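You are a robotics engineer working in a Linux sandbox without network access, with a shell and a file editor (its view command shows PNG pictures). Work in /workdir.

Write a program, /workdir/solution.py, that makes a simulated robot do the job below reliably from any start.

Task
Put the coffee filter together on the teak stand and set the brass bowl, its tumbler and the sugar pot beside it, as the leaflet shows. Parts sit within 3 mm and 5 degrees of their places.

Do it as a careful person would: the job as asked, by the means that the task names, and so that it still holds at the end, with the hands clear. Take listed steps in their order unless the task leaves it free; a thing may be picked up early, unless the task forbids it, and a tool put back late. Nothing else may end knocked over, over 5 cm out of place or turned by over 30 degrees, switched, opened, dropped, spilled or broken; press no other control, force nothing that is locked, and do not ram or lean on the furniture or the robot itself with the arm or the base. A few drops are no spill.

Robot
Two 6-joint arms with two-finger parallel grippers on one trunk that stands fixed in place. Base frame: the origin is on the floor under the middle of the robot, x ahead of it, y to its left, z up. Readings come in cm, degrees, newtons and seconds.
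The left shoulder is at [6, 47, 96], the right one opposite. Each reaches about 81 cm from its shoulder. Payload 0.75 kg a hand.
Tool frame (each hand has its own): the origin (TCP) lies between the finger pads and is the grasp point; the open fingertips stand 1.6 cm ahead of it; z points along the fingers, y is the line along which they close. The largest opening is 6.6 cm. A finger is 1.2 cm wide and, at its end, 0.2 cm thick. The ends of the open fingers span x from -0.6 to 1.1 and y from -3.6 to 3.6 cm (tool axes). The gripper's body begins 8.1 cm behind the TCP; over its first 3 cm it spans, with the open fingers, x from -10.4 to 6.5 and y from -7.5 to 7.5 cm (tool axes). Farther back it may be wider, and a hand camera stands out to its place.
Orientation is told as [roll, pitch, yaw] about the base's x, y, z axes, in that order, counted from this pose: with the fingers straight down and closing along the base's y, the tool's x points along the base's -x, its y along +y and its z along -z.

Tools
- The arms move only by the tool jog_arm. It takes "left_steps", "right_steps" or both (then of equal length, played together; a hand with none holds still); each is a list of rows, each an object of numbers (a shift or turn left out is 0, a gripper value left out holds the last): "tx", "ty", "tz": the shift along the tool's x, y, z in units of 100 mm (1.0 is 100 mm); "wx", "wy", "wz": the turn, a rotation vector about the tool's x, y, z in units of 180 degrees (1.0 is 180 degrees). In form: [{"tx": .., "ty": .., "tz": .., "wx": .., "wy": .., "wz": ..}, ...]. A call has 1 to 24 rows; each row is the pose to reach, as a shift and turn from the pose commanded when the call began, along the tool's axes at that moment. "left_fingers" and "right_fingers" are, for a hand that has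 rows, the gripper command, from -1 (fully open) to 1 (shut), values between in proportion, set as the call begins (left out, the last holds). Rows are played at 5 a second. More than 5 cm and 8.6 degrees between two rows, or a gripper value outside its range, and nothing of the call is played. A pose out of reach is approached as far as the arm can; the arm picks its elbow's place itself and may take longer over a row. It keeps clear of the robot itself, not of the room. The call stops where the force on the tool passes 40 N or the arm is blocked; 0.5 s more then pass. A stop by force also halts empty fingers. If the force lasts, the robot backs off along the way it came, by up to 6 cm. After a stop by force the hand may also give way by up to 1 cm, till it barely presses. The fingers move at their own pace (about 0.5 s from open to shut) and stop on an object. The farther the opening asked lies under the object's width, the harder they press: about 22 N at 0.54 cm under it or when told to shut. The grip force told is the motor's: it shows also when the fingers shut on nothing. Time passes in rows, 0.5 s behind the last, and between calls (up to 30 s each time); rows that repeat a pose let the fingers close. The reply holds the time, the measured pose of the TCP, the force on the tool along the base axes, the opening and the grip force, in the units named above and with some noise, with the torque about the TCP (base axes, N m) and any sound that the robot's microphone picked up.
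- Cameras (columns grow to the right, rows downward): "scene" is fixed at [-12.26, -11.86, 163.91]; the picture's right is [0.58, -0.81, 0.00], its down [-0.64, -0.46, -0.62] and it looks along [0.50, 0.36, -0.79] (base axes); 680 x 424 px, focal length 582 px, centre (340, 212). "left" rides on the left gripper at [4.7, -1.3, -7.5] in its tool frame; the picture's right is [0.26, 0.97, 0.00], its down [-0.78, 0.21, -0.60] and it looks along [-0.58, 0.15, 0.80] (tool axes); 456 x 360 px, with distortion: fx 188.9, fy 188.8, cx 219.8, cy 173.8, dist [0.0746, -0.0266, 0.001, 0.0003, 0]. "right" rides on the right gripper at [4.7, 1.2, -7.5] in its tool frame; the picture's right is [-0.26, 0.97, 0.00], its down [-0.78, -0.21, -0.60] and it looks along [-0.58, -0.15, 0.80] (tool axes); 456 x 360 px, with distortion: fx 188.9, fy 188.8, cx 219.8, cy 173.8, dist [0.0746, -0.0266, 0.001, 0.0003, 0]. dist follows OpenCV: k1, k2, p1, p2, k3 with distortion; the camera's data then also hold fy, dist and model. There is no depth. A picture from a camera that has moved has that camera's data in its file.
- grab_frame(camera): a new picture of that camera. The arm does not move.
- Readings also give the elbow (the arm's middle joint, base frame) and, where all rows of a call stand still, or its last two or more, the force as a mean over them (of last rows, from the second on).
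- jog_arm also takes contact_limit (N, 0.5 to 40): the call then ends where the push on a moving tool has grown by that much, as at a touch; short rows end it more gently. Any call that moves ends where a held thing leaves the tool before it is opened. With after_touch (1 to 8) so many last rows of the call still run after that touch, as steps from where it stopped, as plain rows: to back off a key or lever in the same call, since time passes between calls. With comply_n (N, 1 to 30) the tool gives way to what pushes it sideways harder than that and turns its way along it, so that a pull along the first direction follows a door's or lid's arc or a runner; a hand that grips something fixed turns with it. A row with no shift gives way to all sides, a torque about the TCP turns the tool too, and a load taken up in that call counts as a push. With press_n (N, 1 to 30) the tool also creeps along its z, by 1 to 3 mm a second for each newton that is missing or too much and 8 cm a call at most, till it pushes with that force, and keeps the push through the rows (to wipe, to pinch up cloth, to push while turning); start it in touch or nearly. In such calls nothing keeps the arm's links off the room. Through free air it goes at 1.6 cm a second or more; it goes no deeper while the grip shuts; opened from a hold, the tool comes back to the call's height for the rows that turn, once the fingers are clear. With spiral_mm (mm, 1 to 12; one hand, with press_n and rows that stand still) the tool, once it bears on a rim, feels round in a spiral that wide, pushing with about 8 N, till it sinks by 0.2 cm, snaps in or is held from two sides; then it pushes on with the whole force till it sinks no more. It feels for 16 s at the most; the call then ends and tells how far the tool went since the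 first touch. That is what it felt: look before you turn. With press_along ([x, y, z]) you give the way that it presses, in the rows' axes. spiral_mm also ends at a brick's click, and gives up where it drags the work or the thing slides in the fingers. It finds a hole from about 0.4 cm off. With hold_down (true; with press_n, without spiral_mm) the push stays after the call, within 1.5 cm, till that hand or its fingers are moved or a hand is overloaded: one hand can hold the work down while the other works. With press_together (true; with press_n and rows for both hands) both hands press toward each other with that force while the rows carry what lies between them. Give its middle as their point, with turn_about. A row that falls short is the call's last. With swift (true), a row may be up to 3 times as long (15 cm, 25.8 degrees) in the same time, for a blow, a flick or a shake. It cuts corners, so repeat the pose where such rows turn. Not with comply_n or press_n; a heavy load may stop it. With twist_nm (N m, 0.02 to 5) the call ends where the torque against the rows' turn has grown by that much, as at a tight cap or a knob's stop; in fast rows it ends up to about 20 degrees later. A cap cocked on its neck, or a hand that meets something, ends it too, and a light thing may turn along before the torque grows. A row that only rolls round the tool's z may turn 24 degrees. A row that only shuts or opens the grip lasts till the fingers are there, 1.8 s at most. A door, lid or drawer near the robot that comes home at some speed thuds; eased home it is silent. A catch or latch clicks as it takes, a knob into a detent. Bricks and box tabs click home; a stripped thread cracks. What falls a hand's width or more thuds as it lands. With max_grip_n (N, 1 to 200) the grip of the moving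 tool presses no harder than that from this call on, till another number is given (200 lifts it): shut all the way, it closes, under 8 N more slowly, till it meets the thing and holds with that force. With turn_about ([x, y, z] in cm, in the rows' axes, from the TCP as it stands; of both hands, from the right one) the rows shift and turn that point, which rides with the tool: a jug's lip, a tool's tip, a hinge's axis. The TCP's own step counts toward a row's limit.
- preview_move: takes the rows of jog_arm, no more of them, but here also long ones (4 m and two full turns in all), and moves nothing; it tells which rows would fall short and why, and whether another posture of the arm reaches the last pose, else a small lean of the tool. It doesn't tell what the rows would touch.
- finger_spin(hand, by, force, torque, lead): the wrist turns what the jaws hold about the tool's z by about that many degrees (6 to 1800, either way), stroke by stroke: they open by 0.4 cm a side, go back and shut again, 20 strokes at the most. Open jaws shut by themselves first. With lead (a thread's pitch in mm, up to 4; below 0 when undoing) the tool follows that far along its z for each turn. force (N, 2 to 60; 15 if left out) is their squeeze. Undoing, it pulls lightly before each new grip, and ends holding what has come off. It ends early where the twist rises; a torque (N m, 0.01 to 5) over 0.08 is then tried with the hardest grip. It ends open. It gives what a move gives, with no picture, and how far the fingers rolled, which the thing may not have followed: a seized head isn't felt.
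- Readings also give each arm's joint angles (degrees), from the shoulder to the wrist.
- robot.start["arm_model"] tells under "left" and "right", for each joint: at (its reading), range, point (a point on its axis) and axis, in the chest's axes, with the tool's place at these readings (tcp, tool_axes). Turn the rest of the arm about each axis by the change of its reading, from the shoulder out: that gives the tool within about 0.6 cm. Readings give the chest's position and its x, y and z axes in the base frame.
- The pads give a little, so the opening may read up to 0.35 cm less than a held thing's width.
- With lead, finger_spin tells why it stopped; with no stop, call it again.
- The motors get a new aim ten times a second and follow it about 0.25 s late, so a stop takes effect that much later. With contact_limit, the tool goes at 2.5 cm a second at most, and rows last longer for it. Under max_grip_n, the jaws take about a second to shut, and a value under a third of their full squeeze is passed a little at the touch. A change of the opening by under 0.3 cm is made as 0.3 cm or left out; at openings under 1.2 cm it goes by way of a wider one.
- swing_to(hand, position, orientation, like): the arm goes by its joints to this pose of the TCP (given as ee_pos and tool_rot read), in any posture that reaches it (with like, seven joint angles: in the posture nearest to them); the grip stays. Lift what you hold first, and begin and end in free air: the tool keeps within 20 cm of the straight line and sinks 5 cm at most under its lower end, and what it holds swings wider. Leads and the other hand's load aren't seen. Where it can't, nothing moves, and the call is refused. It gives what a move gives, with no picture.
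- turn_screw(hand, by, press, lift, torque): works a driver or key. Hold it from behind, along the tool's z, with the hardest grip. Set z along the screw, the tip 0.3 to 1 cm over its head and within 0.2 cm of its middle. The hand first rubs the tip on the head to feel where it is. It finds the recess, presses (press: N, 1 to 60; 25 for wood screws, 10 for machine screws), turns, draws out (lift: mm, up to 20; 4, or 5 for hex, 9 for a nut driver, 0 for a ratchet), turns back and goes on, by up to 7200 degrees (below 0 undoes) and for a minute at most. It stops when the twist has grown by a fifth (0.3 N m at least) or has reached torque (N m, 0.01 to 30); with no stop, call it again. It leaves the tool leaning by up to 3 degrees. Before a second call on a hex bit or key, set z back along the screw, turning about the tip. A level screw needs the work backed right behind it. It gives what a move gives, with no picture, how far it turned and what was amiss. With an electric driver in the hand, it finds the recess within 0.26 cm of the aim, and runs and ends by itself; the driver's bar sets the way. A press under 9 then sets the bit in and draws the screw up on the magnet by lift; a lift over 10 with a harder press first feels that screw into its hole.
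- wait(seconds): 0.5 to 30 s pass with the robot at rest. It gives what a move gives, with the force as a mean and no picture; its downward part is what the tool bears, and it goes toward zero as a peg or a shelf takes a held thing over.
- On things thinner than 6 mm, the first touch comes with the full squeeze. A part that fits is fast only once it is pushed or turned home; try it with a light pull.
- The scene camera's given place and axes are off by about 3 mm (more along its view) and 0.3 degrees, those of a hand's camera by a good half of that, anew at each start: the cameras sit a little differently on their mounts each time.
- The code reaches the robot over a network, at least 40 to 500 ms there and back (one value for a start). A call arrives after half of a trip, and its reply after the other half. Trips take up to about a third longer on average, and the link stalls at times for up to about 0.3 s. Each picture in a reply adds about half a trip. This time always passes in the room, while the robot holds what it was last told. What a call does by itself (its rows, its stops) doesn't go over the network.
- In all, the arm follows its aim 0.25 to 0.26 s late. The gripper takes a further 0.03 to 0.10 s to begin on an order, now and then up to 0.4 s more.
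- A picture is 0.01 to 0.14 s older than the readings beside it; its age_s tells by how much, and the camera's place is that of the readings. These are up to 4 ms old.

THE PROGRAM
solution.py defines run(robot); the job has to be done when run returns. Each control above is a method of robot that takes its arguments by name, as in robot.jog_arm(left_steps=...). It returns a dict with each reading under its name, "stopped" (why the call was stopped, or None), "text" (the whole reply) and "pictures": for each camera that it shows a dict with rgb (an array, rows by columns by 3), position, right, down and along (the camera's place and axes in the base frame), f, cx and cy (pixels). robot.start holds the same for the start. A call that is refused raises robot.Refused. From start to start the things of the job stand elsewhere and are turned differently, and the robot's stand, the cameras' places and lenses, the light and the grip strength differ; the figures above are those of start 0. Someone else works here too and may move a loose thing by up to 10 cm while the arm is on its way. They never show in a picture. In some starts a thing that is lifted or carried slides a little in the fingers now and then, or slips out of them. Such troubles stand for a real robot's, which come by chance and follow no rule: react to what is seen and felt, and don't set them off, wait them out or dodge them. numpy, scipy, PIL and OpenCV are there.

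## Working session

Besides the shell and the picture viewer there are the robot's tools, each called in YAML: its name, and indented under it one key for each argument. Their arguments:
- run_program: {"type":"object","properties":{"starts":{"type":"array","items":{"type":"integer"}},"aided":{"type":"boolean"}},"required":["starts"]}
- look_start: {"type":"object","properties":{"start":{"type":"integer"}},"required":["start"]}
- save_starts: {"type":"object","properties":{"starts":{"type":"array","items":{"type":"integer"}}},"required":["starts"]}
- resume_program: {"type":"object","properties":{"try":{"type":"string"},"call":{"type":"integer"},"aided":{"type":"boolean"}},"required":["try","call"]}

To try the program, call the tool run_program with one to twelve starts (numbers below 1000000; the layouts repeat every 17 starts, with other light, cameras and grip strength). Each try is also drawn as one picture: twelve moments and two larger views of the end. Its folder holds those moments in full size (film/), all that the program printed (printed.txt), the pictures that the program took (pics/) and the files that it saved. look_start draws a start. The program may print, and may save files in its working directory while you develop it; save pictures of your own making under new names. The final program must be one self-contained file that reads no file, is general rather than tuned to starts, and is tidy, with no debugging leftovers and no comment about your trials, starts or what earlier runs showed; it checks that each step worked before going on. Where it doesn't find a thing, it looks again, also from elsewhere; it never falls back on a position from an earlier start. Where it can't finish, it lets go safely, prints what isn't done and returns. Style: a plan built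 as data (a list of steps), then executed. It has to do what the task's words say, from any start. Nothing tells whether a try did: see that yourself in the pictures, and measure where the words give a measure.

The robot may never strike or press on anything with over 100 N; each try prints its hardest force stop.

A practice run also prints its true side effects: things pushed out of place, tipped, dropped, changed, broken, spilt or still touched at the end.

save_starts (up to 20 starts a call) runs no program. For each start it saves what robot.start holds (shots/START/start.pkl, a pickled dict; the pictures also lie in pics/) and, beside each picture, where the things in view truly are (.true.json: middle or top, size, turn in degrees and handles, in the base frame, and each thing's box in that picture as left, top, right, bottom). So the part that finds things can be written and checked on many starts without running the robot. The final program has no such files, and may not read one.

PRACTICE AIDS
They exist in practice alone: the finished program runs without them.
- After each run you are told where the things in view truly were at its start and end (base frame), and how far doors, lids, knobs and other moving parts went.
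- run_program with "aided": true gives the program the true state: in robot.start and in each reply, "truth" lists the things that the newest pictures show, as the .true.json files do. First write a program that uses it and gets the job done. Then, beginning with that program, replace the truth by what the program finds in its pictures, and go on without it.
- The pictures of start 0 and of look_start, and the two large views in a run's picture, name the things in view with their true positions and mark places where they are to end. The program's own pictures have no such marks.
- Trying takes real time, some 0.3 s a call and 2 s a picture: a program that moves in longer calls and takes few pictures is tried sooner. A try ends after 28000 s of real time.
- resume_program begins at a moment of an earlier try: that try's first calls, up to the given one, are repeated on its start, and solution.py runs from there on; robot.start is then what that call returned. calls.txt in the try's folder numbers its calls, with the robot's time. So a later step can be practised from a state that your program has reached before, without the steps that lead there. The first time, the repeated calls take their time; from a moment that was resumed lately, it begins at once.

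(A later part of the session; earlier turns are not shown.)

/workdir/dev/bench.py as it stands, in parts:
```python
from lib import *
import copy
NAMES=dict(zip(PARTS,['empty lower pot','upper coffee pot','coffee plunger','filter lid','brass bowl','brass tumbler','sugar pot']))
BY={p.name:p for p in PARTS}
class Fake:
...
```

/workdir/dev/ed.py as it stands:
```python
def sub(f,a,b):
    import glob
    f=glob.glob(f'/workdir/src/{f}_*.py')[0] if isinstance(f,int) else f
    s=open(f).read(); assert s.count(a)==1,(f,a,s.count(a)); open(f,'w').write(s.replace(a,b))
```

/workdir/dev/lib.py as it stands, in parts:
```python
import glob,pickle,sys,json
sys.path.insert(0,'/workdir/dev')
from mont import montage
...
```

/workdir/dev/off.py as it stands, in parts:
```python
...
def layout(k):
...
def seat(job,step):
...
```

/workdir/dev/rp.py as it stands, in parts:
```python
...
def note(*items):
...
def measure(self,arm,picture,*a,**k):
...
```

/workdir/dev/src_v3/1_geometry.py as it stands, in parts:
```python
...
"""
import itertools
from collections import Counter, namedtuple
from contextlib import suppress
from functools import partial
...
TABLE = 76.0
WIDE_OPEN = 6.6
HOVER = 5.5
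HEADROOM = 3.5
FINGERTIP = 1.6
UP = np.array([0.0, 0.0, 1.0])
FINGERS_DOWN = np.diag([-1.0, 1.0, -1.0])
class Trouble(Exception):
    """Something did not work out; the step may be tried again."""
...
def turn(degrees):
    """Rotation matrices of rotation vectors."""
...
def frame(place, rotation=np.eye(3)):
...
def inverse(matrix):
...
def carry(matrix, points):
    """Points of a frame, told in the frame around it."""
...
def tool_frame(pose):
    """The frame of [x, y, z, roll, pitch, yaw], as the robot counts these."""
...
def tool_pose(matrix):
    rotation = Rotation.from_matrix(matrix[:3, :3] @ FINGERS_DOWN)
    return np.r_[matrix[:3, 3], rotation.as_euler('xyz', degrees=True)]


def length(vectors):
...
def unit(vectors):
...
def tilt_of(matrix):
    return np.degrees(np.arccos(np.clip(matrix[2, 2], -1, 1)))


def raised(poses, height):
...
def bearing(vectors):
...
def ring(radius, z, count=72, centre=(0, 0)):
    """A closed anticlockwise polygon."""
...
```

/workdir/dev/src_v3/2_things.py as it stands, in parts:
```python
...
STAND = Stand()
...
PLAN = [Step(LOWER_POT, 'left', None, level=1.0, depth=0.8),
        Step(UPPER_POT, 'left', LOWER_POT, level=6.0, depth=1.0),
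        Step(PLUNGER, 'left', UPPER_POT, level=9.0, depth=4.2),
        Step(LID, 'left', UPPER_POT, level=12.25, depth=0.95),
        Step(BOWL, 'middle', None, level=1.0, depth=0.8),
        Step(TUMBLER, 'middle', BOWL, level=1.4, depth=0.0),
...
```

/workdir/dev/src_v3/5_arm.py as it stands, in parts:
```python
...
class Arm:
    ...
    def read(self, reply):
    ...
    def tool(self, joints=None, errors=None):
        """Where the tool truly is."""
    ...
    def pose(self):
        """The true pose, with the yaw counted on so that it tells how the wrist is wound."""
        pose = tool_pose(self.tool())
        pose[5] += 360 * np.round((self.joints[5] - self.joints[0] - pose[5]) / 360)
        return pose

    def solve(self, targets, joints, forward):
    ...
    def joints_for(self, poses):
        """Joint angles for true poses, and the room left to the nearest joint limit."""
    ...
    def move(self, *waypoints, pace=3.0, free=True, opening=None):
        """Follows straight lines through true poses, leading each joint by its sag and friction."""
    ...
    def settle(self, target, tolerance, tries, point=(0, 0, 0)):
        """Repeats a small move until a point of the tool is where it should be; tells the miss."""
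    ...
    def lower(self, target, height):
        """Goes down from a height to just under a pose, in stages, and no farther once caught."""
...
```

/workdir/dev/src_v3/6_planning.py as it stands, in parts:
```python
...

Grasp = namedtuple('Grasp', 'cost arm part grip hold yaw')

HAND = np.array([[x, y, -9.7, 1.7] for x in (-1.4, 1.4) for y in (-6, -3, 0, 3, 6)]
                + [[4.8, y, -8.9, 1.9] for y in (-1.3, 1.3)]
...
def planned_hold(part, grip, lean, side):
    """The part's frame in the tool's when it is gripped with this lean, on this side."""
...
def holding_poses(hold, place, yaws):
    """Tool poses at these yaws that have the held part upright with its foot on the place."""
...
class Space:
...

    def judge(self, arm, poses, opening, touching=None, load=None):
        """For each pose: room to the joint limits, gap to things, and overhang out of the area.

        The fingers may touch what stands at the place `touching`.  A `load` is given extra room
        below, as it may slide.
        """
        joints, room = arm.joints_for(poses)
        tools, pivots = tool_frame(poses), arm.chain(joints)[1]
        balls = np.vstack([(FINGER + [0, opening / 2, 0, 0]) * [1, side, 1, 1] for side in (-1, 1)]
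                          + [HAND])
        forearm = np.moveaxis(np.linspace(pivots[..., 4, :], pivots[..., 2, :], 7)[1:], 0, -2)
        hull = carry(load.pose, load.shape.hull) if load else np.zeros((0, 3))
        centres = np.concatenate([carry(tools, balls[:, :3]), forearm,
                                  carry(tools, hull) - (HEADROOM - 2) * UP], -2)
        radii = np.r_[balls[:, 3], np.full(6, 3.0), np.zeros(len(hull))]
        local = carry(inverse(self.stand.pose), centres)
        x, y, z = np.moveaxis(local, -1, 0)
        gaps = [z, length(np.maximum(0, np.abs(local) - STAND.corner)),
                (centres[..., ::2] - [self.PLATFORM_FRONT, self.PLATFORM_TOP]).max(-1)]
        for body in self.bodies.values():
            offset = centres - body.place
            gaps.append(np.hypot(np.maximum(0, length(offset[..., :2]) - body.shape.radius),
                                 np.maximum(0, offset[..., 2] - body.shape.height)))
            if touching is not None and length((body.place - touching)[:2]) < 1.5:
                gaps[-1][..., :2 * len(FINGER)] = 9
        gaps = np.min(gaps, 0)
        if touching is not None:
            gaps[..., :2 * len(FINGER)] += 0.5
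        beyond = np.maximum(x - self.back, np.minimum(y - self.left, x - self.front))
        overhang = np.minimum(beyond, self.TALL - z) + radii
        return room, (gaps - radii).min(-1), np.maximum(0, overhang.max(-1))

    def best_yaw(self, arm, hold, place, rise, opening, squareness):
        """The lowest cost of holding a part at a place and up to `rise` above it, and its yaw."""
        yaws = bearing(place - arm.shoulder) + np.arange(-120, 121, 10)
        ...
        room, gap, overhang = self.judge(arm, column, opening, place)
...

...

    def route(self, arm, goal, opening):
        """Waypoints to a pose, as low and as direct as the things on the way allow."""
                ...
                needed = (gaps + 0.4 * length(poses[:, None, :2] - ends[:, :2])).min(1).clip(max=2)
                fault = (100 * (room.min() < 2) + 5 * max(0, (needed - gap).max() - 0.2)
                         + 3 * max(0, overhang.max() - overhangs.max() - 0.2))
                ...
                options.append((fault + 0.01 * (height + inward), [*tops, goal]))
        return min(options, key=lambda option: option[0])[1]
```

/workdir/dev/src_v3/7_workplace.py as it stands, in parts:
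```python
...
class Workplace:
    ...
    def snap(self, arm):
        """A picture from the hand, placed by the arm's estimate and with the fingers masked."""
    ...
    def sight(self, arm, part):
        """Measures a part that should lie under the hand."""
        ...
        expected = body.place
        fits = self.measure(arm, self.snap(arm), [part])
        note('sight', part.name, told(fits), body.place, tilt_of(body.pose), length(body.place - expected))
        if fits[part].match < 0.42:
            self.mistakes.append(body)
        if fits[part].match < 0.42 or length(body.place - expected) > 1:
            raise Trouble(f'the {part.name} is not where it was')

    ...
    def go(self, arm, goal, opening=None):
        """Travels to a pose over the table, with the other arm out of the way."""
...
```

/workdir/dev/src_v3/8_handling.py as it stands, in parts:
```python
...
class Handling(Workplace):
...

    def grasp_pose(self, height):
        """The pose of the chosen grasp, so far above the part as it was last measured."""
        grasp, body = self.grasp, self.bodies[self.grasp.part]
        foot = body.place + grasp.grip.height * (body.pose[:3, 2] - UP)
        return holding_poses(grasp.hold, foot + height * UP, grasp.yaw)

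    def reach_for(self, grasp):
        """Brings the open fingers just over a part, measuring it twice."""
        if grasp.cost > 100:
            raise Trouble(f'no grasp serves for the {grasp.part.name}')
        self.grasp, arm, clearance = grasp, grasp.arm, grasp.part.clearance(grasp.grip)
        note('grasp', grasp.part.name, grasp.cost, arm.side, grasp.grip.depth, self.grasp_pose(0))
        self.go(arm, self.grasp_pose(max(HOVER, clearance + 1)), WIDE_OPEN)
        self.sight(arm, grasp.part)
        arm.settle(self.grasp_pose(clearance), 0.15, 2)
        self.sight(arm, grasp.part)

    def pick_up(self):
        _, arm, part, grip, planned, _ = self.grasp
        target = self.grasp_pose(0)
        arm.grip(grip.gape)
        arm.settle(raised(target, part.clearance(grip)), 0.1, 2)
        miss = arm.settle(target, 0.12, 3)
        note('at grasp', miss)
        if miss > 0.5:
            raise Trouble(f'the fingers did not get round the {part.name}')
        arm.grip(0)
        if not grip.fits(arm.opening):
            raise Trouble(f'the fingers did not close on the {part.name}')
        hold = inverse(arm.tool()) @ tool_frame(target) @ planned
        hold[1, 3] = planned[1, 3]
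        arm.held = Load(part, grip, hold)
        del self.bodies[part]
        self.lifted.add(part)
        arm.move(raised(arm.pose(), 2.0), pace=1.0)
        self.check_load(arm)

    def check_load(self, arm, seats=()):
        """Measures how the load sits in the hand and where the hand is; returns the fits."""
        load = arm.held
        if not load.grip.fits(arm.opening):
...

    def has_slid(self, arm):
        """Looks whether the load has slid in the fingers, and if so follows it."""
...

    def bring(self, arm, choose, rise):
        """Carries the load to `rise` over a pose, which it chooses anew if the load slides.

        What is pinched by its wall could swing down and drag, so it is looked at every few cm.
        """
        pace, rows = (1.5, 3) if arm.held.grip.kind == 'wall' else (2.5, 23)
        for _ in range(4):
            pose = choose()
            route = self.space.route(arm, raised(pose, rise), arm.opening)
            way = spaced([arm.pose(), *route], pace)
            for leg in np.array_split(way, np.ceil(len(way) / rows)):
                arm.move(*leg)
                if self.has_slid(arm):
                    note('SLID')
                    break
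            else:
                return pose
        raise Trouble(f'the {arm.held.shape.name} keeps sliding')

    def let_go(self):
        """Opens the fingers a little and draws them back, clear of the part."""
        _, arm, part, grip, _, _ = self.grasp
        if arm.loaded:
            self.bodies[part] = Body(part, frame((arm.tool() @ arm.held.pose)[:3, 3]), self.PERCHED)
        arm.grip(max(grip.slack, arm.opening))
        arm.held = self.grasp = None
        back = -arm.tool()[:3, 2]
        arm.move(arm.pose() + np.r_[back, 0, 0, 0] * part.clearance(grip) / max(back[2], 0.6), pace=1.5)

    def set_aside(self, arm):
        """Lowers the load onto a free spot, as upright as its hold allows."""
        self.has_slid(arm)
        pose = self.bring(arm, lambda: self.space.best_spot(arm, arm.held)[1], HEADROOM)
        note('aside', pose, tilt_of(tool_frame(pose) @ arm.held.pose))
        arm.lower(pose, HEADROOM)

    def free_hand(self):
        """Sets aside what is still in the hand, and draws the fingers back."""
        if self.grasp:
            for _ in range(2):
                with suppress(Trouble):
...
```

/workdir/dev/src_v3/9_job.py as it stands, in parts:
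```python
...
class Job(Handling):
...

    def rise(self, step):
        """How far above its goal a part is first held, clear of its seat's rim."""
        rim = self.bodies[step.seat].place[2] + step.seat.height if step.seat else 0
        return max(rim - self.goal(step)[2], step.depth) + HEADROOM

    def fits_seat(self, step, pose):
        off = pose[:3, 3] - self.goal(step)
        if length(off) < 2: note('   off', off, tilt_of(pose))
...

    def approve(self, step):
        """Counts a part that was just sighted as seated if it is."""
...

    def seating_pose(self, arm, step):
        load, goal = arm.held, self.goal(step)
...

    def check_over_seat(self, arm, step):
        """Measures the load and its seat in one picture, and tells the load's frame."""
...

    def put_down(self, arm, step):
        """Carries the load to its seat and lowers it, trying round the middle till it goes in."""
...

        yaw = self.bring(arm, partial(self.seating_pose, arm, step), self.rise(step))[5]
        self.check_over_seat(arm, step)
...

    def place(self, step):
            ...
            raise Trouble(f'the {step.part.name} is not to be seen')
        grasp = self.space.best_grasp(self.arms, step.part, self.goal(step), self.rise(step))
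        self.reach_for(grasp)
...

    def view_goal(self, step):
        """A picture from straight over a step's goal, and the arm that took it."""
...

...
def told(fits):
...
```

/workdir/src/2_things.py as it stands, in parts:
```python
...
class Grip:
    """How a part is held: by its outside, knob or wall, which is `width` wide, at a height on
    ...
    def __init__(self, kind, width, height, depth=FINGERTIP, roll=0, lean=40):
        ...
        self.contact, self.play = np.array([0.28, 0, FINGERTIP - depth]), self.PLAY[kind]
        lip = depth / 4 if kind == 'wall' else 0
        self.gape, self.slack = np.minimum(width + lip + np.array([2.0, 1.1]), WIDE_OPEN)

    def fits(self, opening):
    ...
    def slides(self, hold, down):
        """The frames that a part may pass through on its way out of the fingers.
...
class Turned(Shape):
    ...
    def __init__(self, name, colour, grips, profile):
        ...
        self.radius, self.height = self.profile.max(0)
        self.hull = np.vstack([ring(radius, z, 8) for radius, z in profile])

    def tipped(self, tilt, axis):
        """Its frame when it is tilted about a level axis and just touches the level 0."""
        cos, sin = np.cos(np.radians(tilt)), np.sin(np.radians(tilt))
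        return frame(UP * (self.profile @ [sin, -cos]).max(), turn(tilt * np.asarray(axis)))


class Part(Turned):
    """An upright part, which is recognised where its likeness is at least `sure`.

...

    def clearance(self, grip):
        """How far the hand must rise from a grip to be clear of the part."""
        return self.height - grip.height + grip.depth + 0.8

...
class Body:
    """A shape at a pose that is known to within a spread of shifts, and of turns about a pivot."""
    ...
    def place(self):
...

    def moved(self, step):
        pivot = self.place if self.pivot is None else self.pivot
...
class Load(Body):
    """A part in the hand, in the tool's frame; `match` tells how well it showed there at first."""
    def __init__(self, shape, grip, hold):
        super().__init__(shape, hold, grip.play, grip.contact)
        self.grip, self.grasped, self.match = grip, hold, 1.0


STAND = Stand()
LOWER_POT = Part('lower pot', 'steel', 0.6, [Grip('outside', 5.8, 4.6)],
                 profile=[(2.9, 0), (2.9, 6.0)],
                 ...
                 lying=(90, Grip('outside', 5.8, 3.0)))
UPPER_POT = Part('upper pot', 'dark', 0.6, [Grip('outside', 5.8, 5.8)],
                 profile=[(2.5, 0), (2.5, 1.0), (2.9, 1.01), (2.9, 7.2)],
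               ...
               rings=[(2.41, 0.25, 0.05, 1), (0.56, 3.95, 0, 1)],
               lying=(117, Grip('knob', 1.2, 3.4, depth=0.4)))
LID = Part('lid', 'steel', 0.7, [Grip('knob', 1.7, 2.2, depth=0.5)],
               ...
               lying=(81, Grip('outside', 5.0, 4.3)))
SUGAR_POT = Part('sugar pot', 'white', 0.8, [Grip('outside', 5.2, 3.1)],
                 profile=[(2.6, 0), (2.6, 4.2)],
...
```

```bash
cd /workdir/dev && export OMP_NUM_THREADS=1 OPENBLAS_NUM_THREADS=1 && cat > /tmp/e.py <<'EOF'
import sys; sys.path.insert(0,'/workdir/dev')
from ed import sub
def between(f,a,b,new):
    import glob
    f=glob.glob(f'/workdir/src/{f}_*.py')[0]; s=open(f).read(); assert s.count(a)==1,(a,s.count(a)); i=s.index(a); j=s.index(b,i) if b else len(s); open(f,'w').write(s[:i]+new+s[j:])
# geometry
sub(1,'import itertools\n','import copy\nimport itertools\n')
sub(1,'HEADROOM = 3.5\n','HEADROOM = 1.2\n')
sub(1,'''    rotation = Rotation.from_matrix(matrix[:3, :3] @ FINGERS_DOWN)
    return np.r_[matrix[:3, 3], rotation.as_euler('xyz', degrees=True)]
''','''    flat = Rotation.from_matrix(matrix[..., :3, :3].reshape(-1, 3, 3) @ FINGERS_DOWN)
    places = matrix[..., :3, 3]
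    return np.concatenate([places, flat.as_euler('xyz', degrees=True).reshape(places.shape)], -1)


def wound(poses, yaw):
    """The same poses with their yaws counted to within half a turn of this one."""
    return poses + np.multiply.outer(np.round((yaw - poses[..., 5]) / 360), [0, 0, 0, 0, 0, 360])
''')
sub(1,'np.clip(matrix[2, 2], -1, 1)','np.clip(matrix[..., 2, 2], -1, 1)')
sub(5,'''        pose = tool_pose(self.tool())
        pose[5] += 360 * np.round((self.joints[5] - self.joints[0] - pose[5]) / 360)
        return pose
''','''        return wound(tool_pose(self.tool()), self.joints[5] - self.joints[0])
''')
# things
sub(2,'''        lip = depth / 4 if kind == 'wall' else 0
''','''        lip, self.sides = (depth / 4, (-1, 1)) if kind == 'wall' else (0, (0,))
''')
sub(2,'''        self.hull = np.vstack([ring(radius, z, 8) for radius, z in profile])

    def tipped''','''        self.hull = np.vstack([ring(radius, z, 8) for radius, z in profile])
        self.middle = self.height / 2 * UP

    def distance(self, points):
        """How far points are from the cylinder around it."""
        x, y, z = np.moveaxis(points - self.middle, -1, 0)
        return np.hypot(np.maximum(0, np.hypot(x, y) - self.radius),
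                        np.maximum(0, np.abs(z) - self.height / 2))

    def tipped''')
sub(2,'''    def clearance(self, grip):
        """How far''','''    def leans(self, grip):
        """The angles between its axis and the fingers that may serve for a grip."""
        return range(10, -grip.lean - 1, -5)

    def clearance(self, grip):
        """How far''')
sub(2,'''    def clearance(self, grip):
        return grip.width''','''    def leans(self, grip):
        return np.outer([-1, 1], self.tilt + np.arange(-60, 11, 10)).ravel()

    def clearance(self, grip):
        return grip.width''')
sub(2,"[Grip('outside', 5.8, 4.6)]","[Grip('outside', 5.8, 3.4), Grip('outside', 5.8, 4.6)]")
sub(2,"[Grip('outside', 5.8, 5.8)]","[Grip('outside', 5.8, 4.6), Grip('outside', 5.8, 5.8)]")
sub(2,"[Grip('outside', 5.2, 3.1)]","[Grip('outside', 5.2, 2.8)]")
sub(2,"Grip('knob', 1.2, 3.4, depth=0.4)","Grip('knob', 1.2, 3.4, depth=0.35)")
sub(2,'''    def moved(self, step):''','''    def distance(self, points):
        return self.shape.distance(carry(inverse(self.pose), points))

    def moved(self, step):''')
# planning
sub(6,"'cost arm part grip hold yaw'","'cost arm part load yaw'")
sub(6,'''    def judge(self''','''    def without(self, part):
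        """The room as it will be once a part is picked up."""
        space = copy.copy(self)
        space.bodies = {other: body for other, body in self.bodies.items() if other is not part}
        return space

    def judge(self''')
sub(6,'''        The fingers may touch what stands at the place `touching`.  A `load` is given extra room
        below, as it may slide.
''','''        The fingers may touch what stands at the place `touching`.  A `load` needs less room below
        than beside it, so that it is carried low.
''')
sub(6,"carry(tools, hull) - (HEADROOM - 2) * UP]","carry(tools, hull) + (2 - HEADROOM) * UP]")
sub(6,'''            offset = centres - body.place
            gaps.append(np.hypot(np.maximum(0, length(offset[..., :2]) - body.shape.radius),
                                 np.maximum(0, offset[..., 2] - body.shape.height)))
''','''            gaps.append(body.distance(centres))
''')
between(6,'    def best_yaw(','    def route(','''    def costs(self, arm, poses, place, rise, opening, squareness):
        """How awkward it is to work at a place in each pose and up to `rise` above it."""
        column = raised(poses, np.linspace([0], [rise], 3))
        room, gap, overhang = self.judge(arm, column, opening, place)
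        room, gap, overhang = room.min(0), gap.min(0), overhang.max(0)
        askew = poses[:, 5] - bearing(self.stand.pose[:3, 0])
        slant = 180 - tilt_of(tool_frame(poses))
        return (IMPOSSIBLE * ((room < 3) | (gap < 0.1)) + 0.1 * np.maximum(0, 12 - room)
                + 2 * np.maximum(0, 1.5 - gap) ** 2 + overhang + 0.5 * overhang ** 2
                + squareness * (askew / 45) ** 2 + (slant / 35) ** 2)

    def best_pose(self, arm, hold, place, rise, opening, squareness):
        """The lowest cost of holding something upright at a place, and the pose for that."""
        poses = holding_poses(hold, place, bearing(place - arm.shoulder) + np.arange(-120, 121, 10))
        costs = self.costs(arm, poses, place, rise, opening, squareness)
        return costs.min(), poses[costs.argmin()]

    def best_grasp(self, arms, part, sequel):
        """The cheapest grasp, where `sequel` tells the cost of going on with an arm and a load."""
        body, grasps = self.bodies[part], []
        spins = frame(np.zeros(3), turn(np.outer(np.arange(0, 360, 10), UP)))
        for arm, (rank, grip) in itertools.product(arms, enumerate(body.shape.grips)):
            for lean, side in itertools.product(body.shape.leans(grip), grip.sides):
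                holds = planned_hold(body.shape, grip, lean, side) @ spins
                poses = wound(tool_pose(body.pose @ inverse(holds)), bearing(body.place - arm.shoulder))
                costs = rank + self.costs(arm, poses, body.place, HOVER, grip.gape, 0.1)
                load, cost = Load(body.shape, grip, holds[costs.argmin()]), costs.min()
                if cost < IMPOSSIBLE:
                    cost += sequel(arm, load)[0]
                grasps.append(Grasp(cost, arm, part, load, poses[costs.argmin(), 5]))
        return min(grasps, key=cost_of)

    def free_spots(self, shape):
        """Places, at and beside those where parts first stood, that have room for this one."""
        spots = (self.spots[:, None] + np.vstack([np.zeros(3), ring(2.5, 0, 4)[:-1]])).reshape(-1, 3)
        beyond = np.abs(carry(inverse(self.stand.pose), spots)) - STAND.corner
        gaps = [length(np.maximum(0, beyond)), spots[:, 0] - self.PLATFORM_FRONT]
        gaps += [body.distance(spots + 2.5 * UP) for body in self.bodies.values()]
        gaps = np.min(gaps, 0) - shape.radius
        return spots[gaps >= min(2, gaps.max())]

    def best_spot(self, near, arm, load):
        """The lowest cost of standing a load on a free spot near a place, and the pose for that.

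        It may be left leaning, but better so little that it falls upright by itself.
        """
        shape, lean = load.shape, 180 - tilt_of(load.pose)
        axis = unit(np.cross(UP, load.pose[2, :3]))
        steep = np.degrees(np.arctan(shape.profile[0, 0] / shape.height))
        best = (np.inf, None)
        for tilt in np.arange(max(0, lean - 65), lean + 5, 7.5):
            level = load.pose @ inverse(shape.tipped(tilt, axis))
            risk = min((tilt / steep) ** 4, 20)
            for spot in self.free_spots(shape):
                extra = risk + 0.05 * length(spot - near)
                if extra < best[0]:
                    cost, pose = self.best_pose(arm, level, spot, HEADROOM, load.grip.slack, 0)
                    best = min(best, (cost + extra, pose), key=cost_of)
        return best

''')
sub(6,'''HAND = np.array''','''IMPOSSIBLE = 100
cost_of = operator.itemgetter(0)

HAND = np.array''')
sub(1,'import itertools\n','import itertools\nimport operator\n')
sub(6,"fault = (100 * (room.min() < 2)","fault = (IMPOSSIBLE * (room.min() < 2)")
sub(6,"return min(options, key=lambda option: option[0])[1]","return min(options, key=cost_of)[1]")
# handling
between(8,'    def grasp_pose(','    def check_load(','''    def grasp_pose(self, height):
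        """The pose of the chosen grasp, so far short of the part as it was last measured."""
        _, _, part, load, yaw = self.grasp
        body = self.bodies[part]
        way = body.pose[:3, 2] if body.shape is part else UP
        return wound(tool_pose(frame(height * way) @ body.pose @ inverse(load.pose)), yaw)

    def reach_for(self, part, sequel):
        """Chooses a grasp and brings the open fingers just over the part, measuring it twice."""
        grasp = self.space.best_grasp(self.arms, part, sequel)
        if grasp.cost > IMPOSSIBLE:
            raise Trouble(f'no grasp serves for the {part.name}')
        self.grasp, arm = grasp, grasp.arm
        note('grasp', part.name, grasp.cost, arm.side, grasp.load.grip.height, self.grasp_pose(0))
        self.go(arm, self.grasp_pose(max(HOVER, grasp.load.clearance + 1)), WIDE_OPEN)
        self.sight(arm, part)
        arm.settle(self.grasp_pose(grasp.load.clearance), 0.15, 2)
        self.sight(arm, part)
        return arm

    def pick_up(self):
        _, arm, part, planned, _ = self.grasp
        arm.grip(planned.grip.gape)
        arm.settle(self.grasp_pose(planned.clearance), 0.1, 2)
        miss = arm.settle(self.grasp_pose(0), 0.12, 3)
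        note('at grasp', miss)
        if miss > 0.5:
            raise Trouble(f'the fingers did not get round the {part.name}')
        arm.grip(0)
        if not planned.grip.fits(arm.opening):
            raise Trouble(f'the fingers did not close on the {part.name}')
        hold = frame((inverse(arm.tool()) @ self.bodies[part].pose)[:3, 3], planned.pose[:3, :3])
        hold = inverse(arm.tool()) @ self.bodies.pop(part).pose
        hold[1, 3] = planned.place[1]
        arm.held = Load(planned.shape, planned.grip, hold)
        self.lifted.add(part)
        arm.move(raised(arm.pose(), 2.0), pace=1.0)
        self.check_load(arm)

'''.replace("        hold = frame((inverse(arm.tool()) @ self.bodies[part].pose)[:3, 3], planned.pose[:3, :3])\n",""))
sub(2,'''        self.grip, self.grasped, self.match = grip, hold, 1.0
''','''        self.grip, self.grasped, self.match = grip, hold, 1.0
        self.clearance = shape.clearance(grip)
''')
between(8,'    def bring(','    def free_hand(','''    def bring(self, arm, choose, rise):
        """Carries the load to `rise` over a pose, which it chooses anew if the load slides.

        A load that has slid would drag, so it is looked at every few cm.
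        """
        for _ in range(4):
            pose = choose(arm, arm.held)[1]
            route = self.space.route(arm, raised(pose, rise), arm.opening)
            for stop in stops([arm.pose(), *route], 3.5):
                arm.move(stop, pace=2.0)
                if self.has_slid(arm):
                    note('SLID', arm.held.place, arm.opening)
                    break
            else:
                return pose
        raise Trouble(f'the {arm.held.shape.name} keeps sliding')

    def let_go(self):
        """Opens the fingers a little and draws them back, clear of the part."""
        _, arm, part, planned, _ = self.grasp
        if arm.loaded:
            self.bodies[part] = Body(part, frame((arm.tool() @ arm.held.pose)[:3, 3]), self.PERCHED)
        arm.grip(max(planned.grip.slack, arm.opening))
        arm.held = self.grasp = None
        back = -arm.tool()[:3, 2]
        arm.move(arm.pose() + np.r_[back, 0, 0, 0] * planned.clearance / max(back[2], 0.6), pace=1.5)

    def set_aside(self, arm):
        """Lowers the load onto a free spot, as upright as its hold allows."""
        self.has_slid(arm)
        pose = self.bring(arm, partial(self.space.best_spot, arm.pose()[:3]), HEADROOM)
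        note('aside', pose, tilt_of(tool_frame(pose) @ arm.held.pose))
        arm.lower(pose, HEADROOM)

    def stand_up(self, part):
        """Picks up a part that has fallen over and sets it upright."""
        self.reach_for(part, partial(self.space.without(part).best_spot, self.bodies[part].place))
        self.pick_up()
        self.free_hand()

''')
open('/workdir/src/5_arm.py','a').write('''def stops(waypoints, stride):
    """The waypoints after the first, and poses between them at most `stride` apart on the level."""
    return [pose for start, end in zip(waypoints, waypoints[1:]) if length(end - start) > 0.1
            for pose in np.linspace(start, end, 2 + int(length((end - start)[:2]) / stride))[1:]]


''')
# job
between(9,'    def rise(','    def fits_seat(','''    def rise(self, step):
        """How far above its goal a part is first held: a seat's rim is given a wide berth."""
        if step.seat:
            return self.bodies[step.seat].place[2] + step.seat.height + 3 - self.goal(step)[2]
        return step.depth + HEADROOM

''')
between(9,'    def seating_pose(','    def check_over_seat(','''    def seating(self, step, arm, load):
        """The lowest cost of seating a load, and the pose for that."""
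        return self.space.without(step.part).best_pose(
            arm, load.pose, self.goal(step), self.rise(step), load.grip.slack, 0.5)

    def sure_seating(self, step, arm, load):
        cost, pose = self.seating(step, arm, load)
        if cost > IMPOSSIBLE or tilt_of(inverse(load.grasped) @ load.pose) > 15:
            raise Trouble(f'the {step.part.name} cannot be seated as it is held')
        return cost, pose

''')
sub(9,"partial(self.seating_pose, arm, step)","partial(self.sure_seating, step)")
between(9,'''        grasp = self.space.best_grasp(''','    def view_goal(','''        if self.bodies[step.part].shape is not step.part:
            self.stand_up(step.part)
            raise Trouble(f'the {step.part.name} had to be stood up')
        arm = self.reach_for(step.part, partial(self.seating, step))
        if not self.approve(step):
            self.pick_up()
            self.put_down(arm, step)
            self.let_go()
            self.sight(arm, step.part)
            if not self.approve(step):
                raise Trouble(f'the {step.part.name} does not sit right')

''')
sub(7,'''        fits = self.measure(arm, self.snap(arm), [part])
        note('sight', part.name, told(fits), body.place, tilt_of(body.pose), length(body.place - expected))
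        if fits[part].match < 0.42:
            self.mistakes.append(body)
        if fits[part].match < 0.42 or''','''        fits = self.measure(arm, self.snap(arm), [part])
        match = fits[body.shape].match
        note('sight', part.name, told(fits), body.place, tilt_of(body.pose), length(body.place - expected))
        if match < 0.42:
            self.mistakes.append(body)
        if match < 0.42 or''')
EOF
python /tmp/e.py && cat > p1.py <<'EOF'
from off import *
for k in map(int,sys.argv[1:]):
    job=layout(k); out=[]; t=time.time()
    for step in PLAN:
        p=step.part; g=job.space.best_grasp(job.arms,p,partial(job.seating,step)); arm=g.arm
        job.grasp=g; pose=job.grasp_pose(2); arm.joints=arm.joints_for(pose)[0]; arm.held=g.load; del job.bodies[p]
        c,goal=job.seating(step,arm,g.load); w=job.space.route(arm,raised(goal,job.rise(step)),g.load.grip.width)
        foot=(tool_frame(w[0])@g.load.pose)[2,3]-TABLE
        out.append(f'{g.cost:4.1f}{arm.side[0]}{pose[4]:4.0f}{pose[5]:4.0f} r{g.load.shape.grips.index(g.load.grip)} h{foot:4.1f}'); arm.held=None; seat(job,step)
    print(f'{k:2}','|'.join(out),f'{time.time()-t:.0f}s')
EOF
python p1.py 0 1 2 3 4 5 6 7 8 > /tmp/a.txt 2>&1 & python p1.py 9 10 11 12 13 14 15 16; wait; cat /tmp/a.txt
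```

```text
 9  1.3l -25  40 r0 h 3.0| 2.5l -35 100 r0 h10.0| 0.5l -15   0 r0 h16.2| 0.4l -15   0 r0 h16.2| 2.6l -30 -90 r0 h 4.5| 0.3l -10   0 r0 h 8.0| 1.8l -20 -60 r0 h 3.0 11s
10  2.2l -35  50 r0 h 3.0| 0.7l -20  40 r0 h10.0| 0.5l -15   0 r0 h16.2| 0.4l -15 -20 r0 h16.2| 2.1l -20 -80 r0 h 3.0| 0.4l -10   0 r0 h 8.0| 1.4l -15   0 r0 h 3.0 10s
11  3.1l -30  50 r1 h 3.0| 1.3l -25  40 r0 h10.0| 0.5l -15   0 r0 h16.2| 0.4l -15 -10 r0 h16.2| 2.6r -20   0 r0 h 3.0| 2.3l -20   0 r1 h 8.0| 1.5r -20   0 r0 h 3.0 12s
12  1.8l -30  50 r0 h 3.0| 0.6l -15  40 r0 h10.0| 0.5l -15   0 r0 h16.2| 0.4l -15   0 r0 h16.2| 2.1l -20 -80 r0 h 3.0| 0.4l -10   0 r0 h 8.0| 1.5l -15 -10 r0 h 3.0 10s
13  2.6l -35 100 r0 h 3.0| 0.7l -20  40 r0 h10.0| 0.5l -15   0 r0 h16.2| 0.4l -15   0 r0 h16.2| 2.3l -15-100 r0 h 3.0| 0.4l -10   0 r0 h 8.0| 1.5l -15 -30 r0 h 3.0 11s
14  1.8l -25  40 r0 h 3.0| 1.5l -25  40 r0 h10.0| 0.5l -15   0 r0 h16.2| 0.4l -15   0 r0 h16.2| 1.7r -10 -10 r0 h 3.0| 0.5r -15  -0 r0 h 8.0| 1.5r -15   0 r0 h 3.0 11s
15  2.1l -35  50 r0 h 3.0| 1.8l -25  40 r0 h10.0| 0.5l -15   0 r0 h16.2| 0.4l -15   0 r0 h16.2| 1.7r -10   0 r0 h 3.0| 0.5r -15  -0 r0 h 8.0| 1.5r -15   0 r0 h 3.0 11s
16  3.4l -30  50 r1 h 3.0| 0.7l -20  40 r0 h10.0| 0.5l -15  10 r0 h16.2| 0.4l -15   0 r0 h16.2| 2.4r -30 -30 r0 h 3.0| 2.4l -20 -10 r1 h 8.0| 1.5r -20   0 r0 h 3.0 12s
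 0  2.2l -35  50 r0 h 3.0| 0.6l -15  40 r0 h10.0| 0.5l -15   0 r0 h16.2| 0.5l -15 -30 r0 h16.2| 2.3l -20 -90 r0 h 3.0| 0.4l -10   0 r0 h 8.0| 1.4l -15   0 r0 h 3.0 10s
 1  2.2l -35  50 r0 h 3.0| 1.4l -25  40 r0 h10.0| 0.5l -15  10 r0 h16.2| 0.4l -15 -10 r0 h16.2| 2.3l -25 -80 r0 h 3.0| 0.4l -10   0 r0 h 8.0| 1.4l -15   0 r0 h 3.0 10s
 2  2.4l -30 130 r0 h 3.0| 1.3l -25  40 r0 h10.0| 0.5l -15   0 r0 h16.2| 0.4l -15   0 r0 h16.2| 2.2l -20 -90 r0 h 3.0| 0.4l -10   0 r0 h 8.0| 1.4l -15   0 r0 h 3.0 10s
 3  2.1l -30  50 r0 h 3.0| 1.3l -25  40 r0 h10.0| 0.5l -15   0 r0 h16.2| 0.4l -15 -20 r0 h16.2| 2.1l -20 -80 r0 h 3.0| 0.4l -10   0 r0 h 8.0| 1.4l -15   0 r0 h 3.0 10s
 4  1.6l -30  50 r0 h 3.0| 2.5l -35 100 r0 h10.0| 0.5l -15   0 r0 h16.2| 0.4l -15   0 r0 h16.2| 1.7r -10 -10 r0 h 3.0| 0.5r -15  -0 r0 h 8.0| 1.5r -15   0 r0 h 3.0 11s
 5  1.8l -25  40 r0 h 3.0| 1.4l -25  40 r0 h10.0| 0.5l -15   0 r0 h16.2| 0.4l -15   0 r0 h16.2| 2.1l -20 -80 r0 h 3.0| 0.4l -10   0 r0 h 8.0| 1.4l -15   0 r0 h 3.0 10s
 6  1.4l -25  40 r0 h 3.0| 1.0l -20  40 r0 h10.0| 0.5l -15   0 r0 h16.2| 0.4l -15   0 r0 h16.2| 1.8r -10 -20 r0 h 3.0| 0.5r -15  -0 r0 h 8.0| 1.5r -15   0 r0 h 3.0 11s
 7  2.6l -35 100 r0 h 3.0| 0.7l -20  40 r0 h10.0| 0.5l -15   0 r0 h16.2| 0.4l -15   0 r0 h16.2| 1.7r -10 -20 r0 h 3.0| 0.5r -15  -0 r0 h 8.0| 1.5r -15   0 r0 h 3.0 11s
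 8  2.1l -35  50 r0 h 3.0| 1.3l -25  40 r0 h10.0| 0.5l -15   0 r0 h16.2| 0.4l -15   0 r0 h16.2| 2.5l -15-110 r0 h 3.0| 0.3l -10   0 r0 h 8.0| 1.5l -20 -20 r0 h 3.0 11s
```

```bash
cd /workdir; ls; ls src dev; wc -l src/*; cat dev/build.sh
```

```text
dev
pics
runs
shots
solution.py
src
start0
dev:
a5.py
a6.py
around.py
base.py
bench.py
build.sh
c1.py
calib.py
cases
collect.py
crop.py
dumpf.py
e1.py
e2.py
e3.py
e4.py
e5.py
ed.py
ev.py
f1.py
f2.py
fallen
fing.pkl
fl.py
g1.py
g2.py
g3.py
g4.py
g5.py
g6.py
g7.py
h1.py
lib.py
logger.py
m7.py
m8.py
mask0.pkl
mont.py
mounts.pkl
multi.py
off.py
p1.py
p2.py
poses4.pkl
q1.py
q2.py
rp.py
sets.pkl
slides.py
so.py
src_v1
src_v2
src_v3
t1.py
t2.py
t3.py
t4.py
t5.py
t6.py
t7.py
t8.py
tr.py
vis0.py
x1.py
x2.py
x3.py
z1.py

src:
1_geometry.py
2_things.py
3_vision.py
4_search.py
5_arm.py
6_planning.py
7_workplace.py
8_handling.py
9_job.py
  120 src/1_geometry.py
  255 src/2_things.py
  188 src/3_vision.py
   92 src/4_search.py
  222 src/5_arm.py
  168 src/6_planning.py
  208 src/7_workplace.py
  131 src/8_handling.py
  187 src/9_job.py
 1571 total
#!/bin/bash
cd /workdir; cat src/[0-9]*.py "$@" > solution.py; python -c "import ast;ast.parse(open('solution.py').read())"
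```

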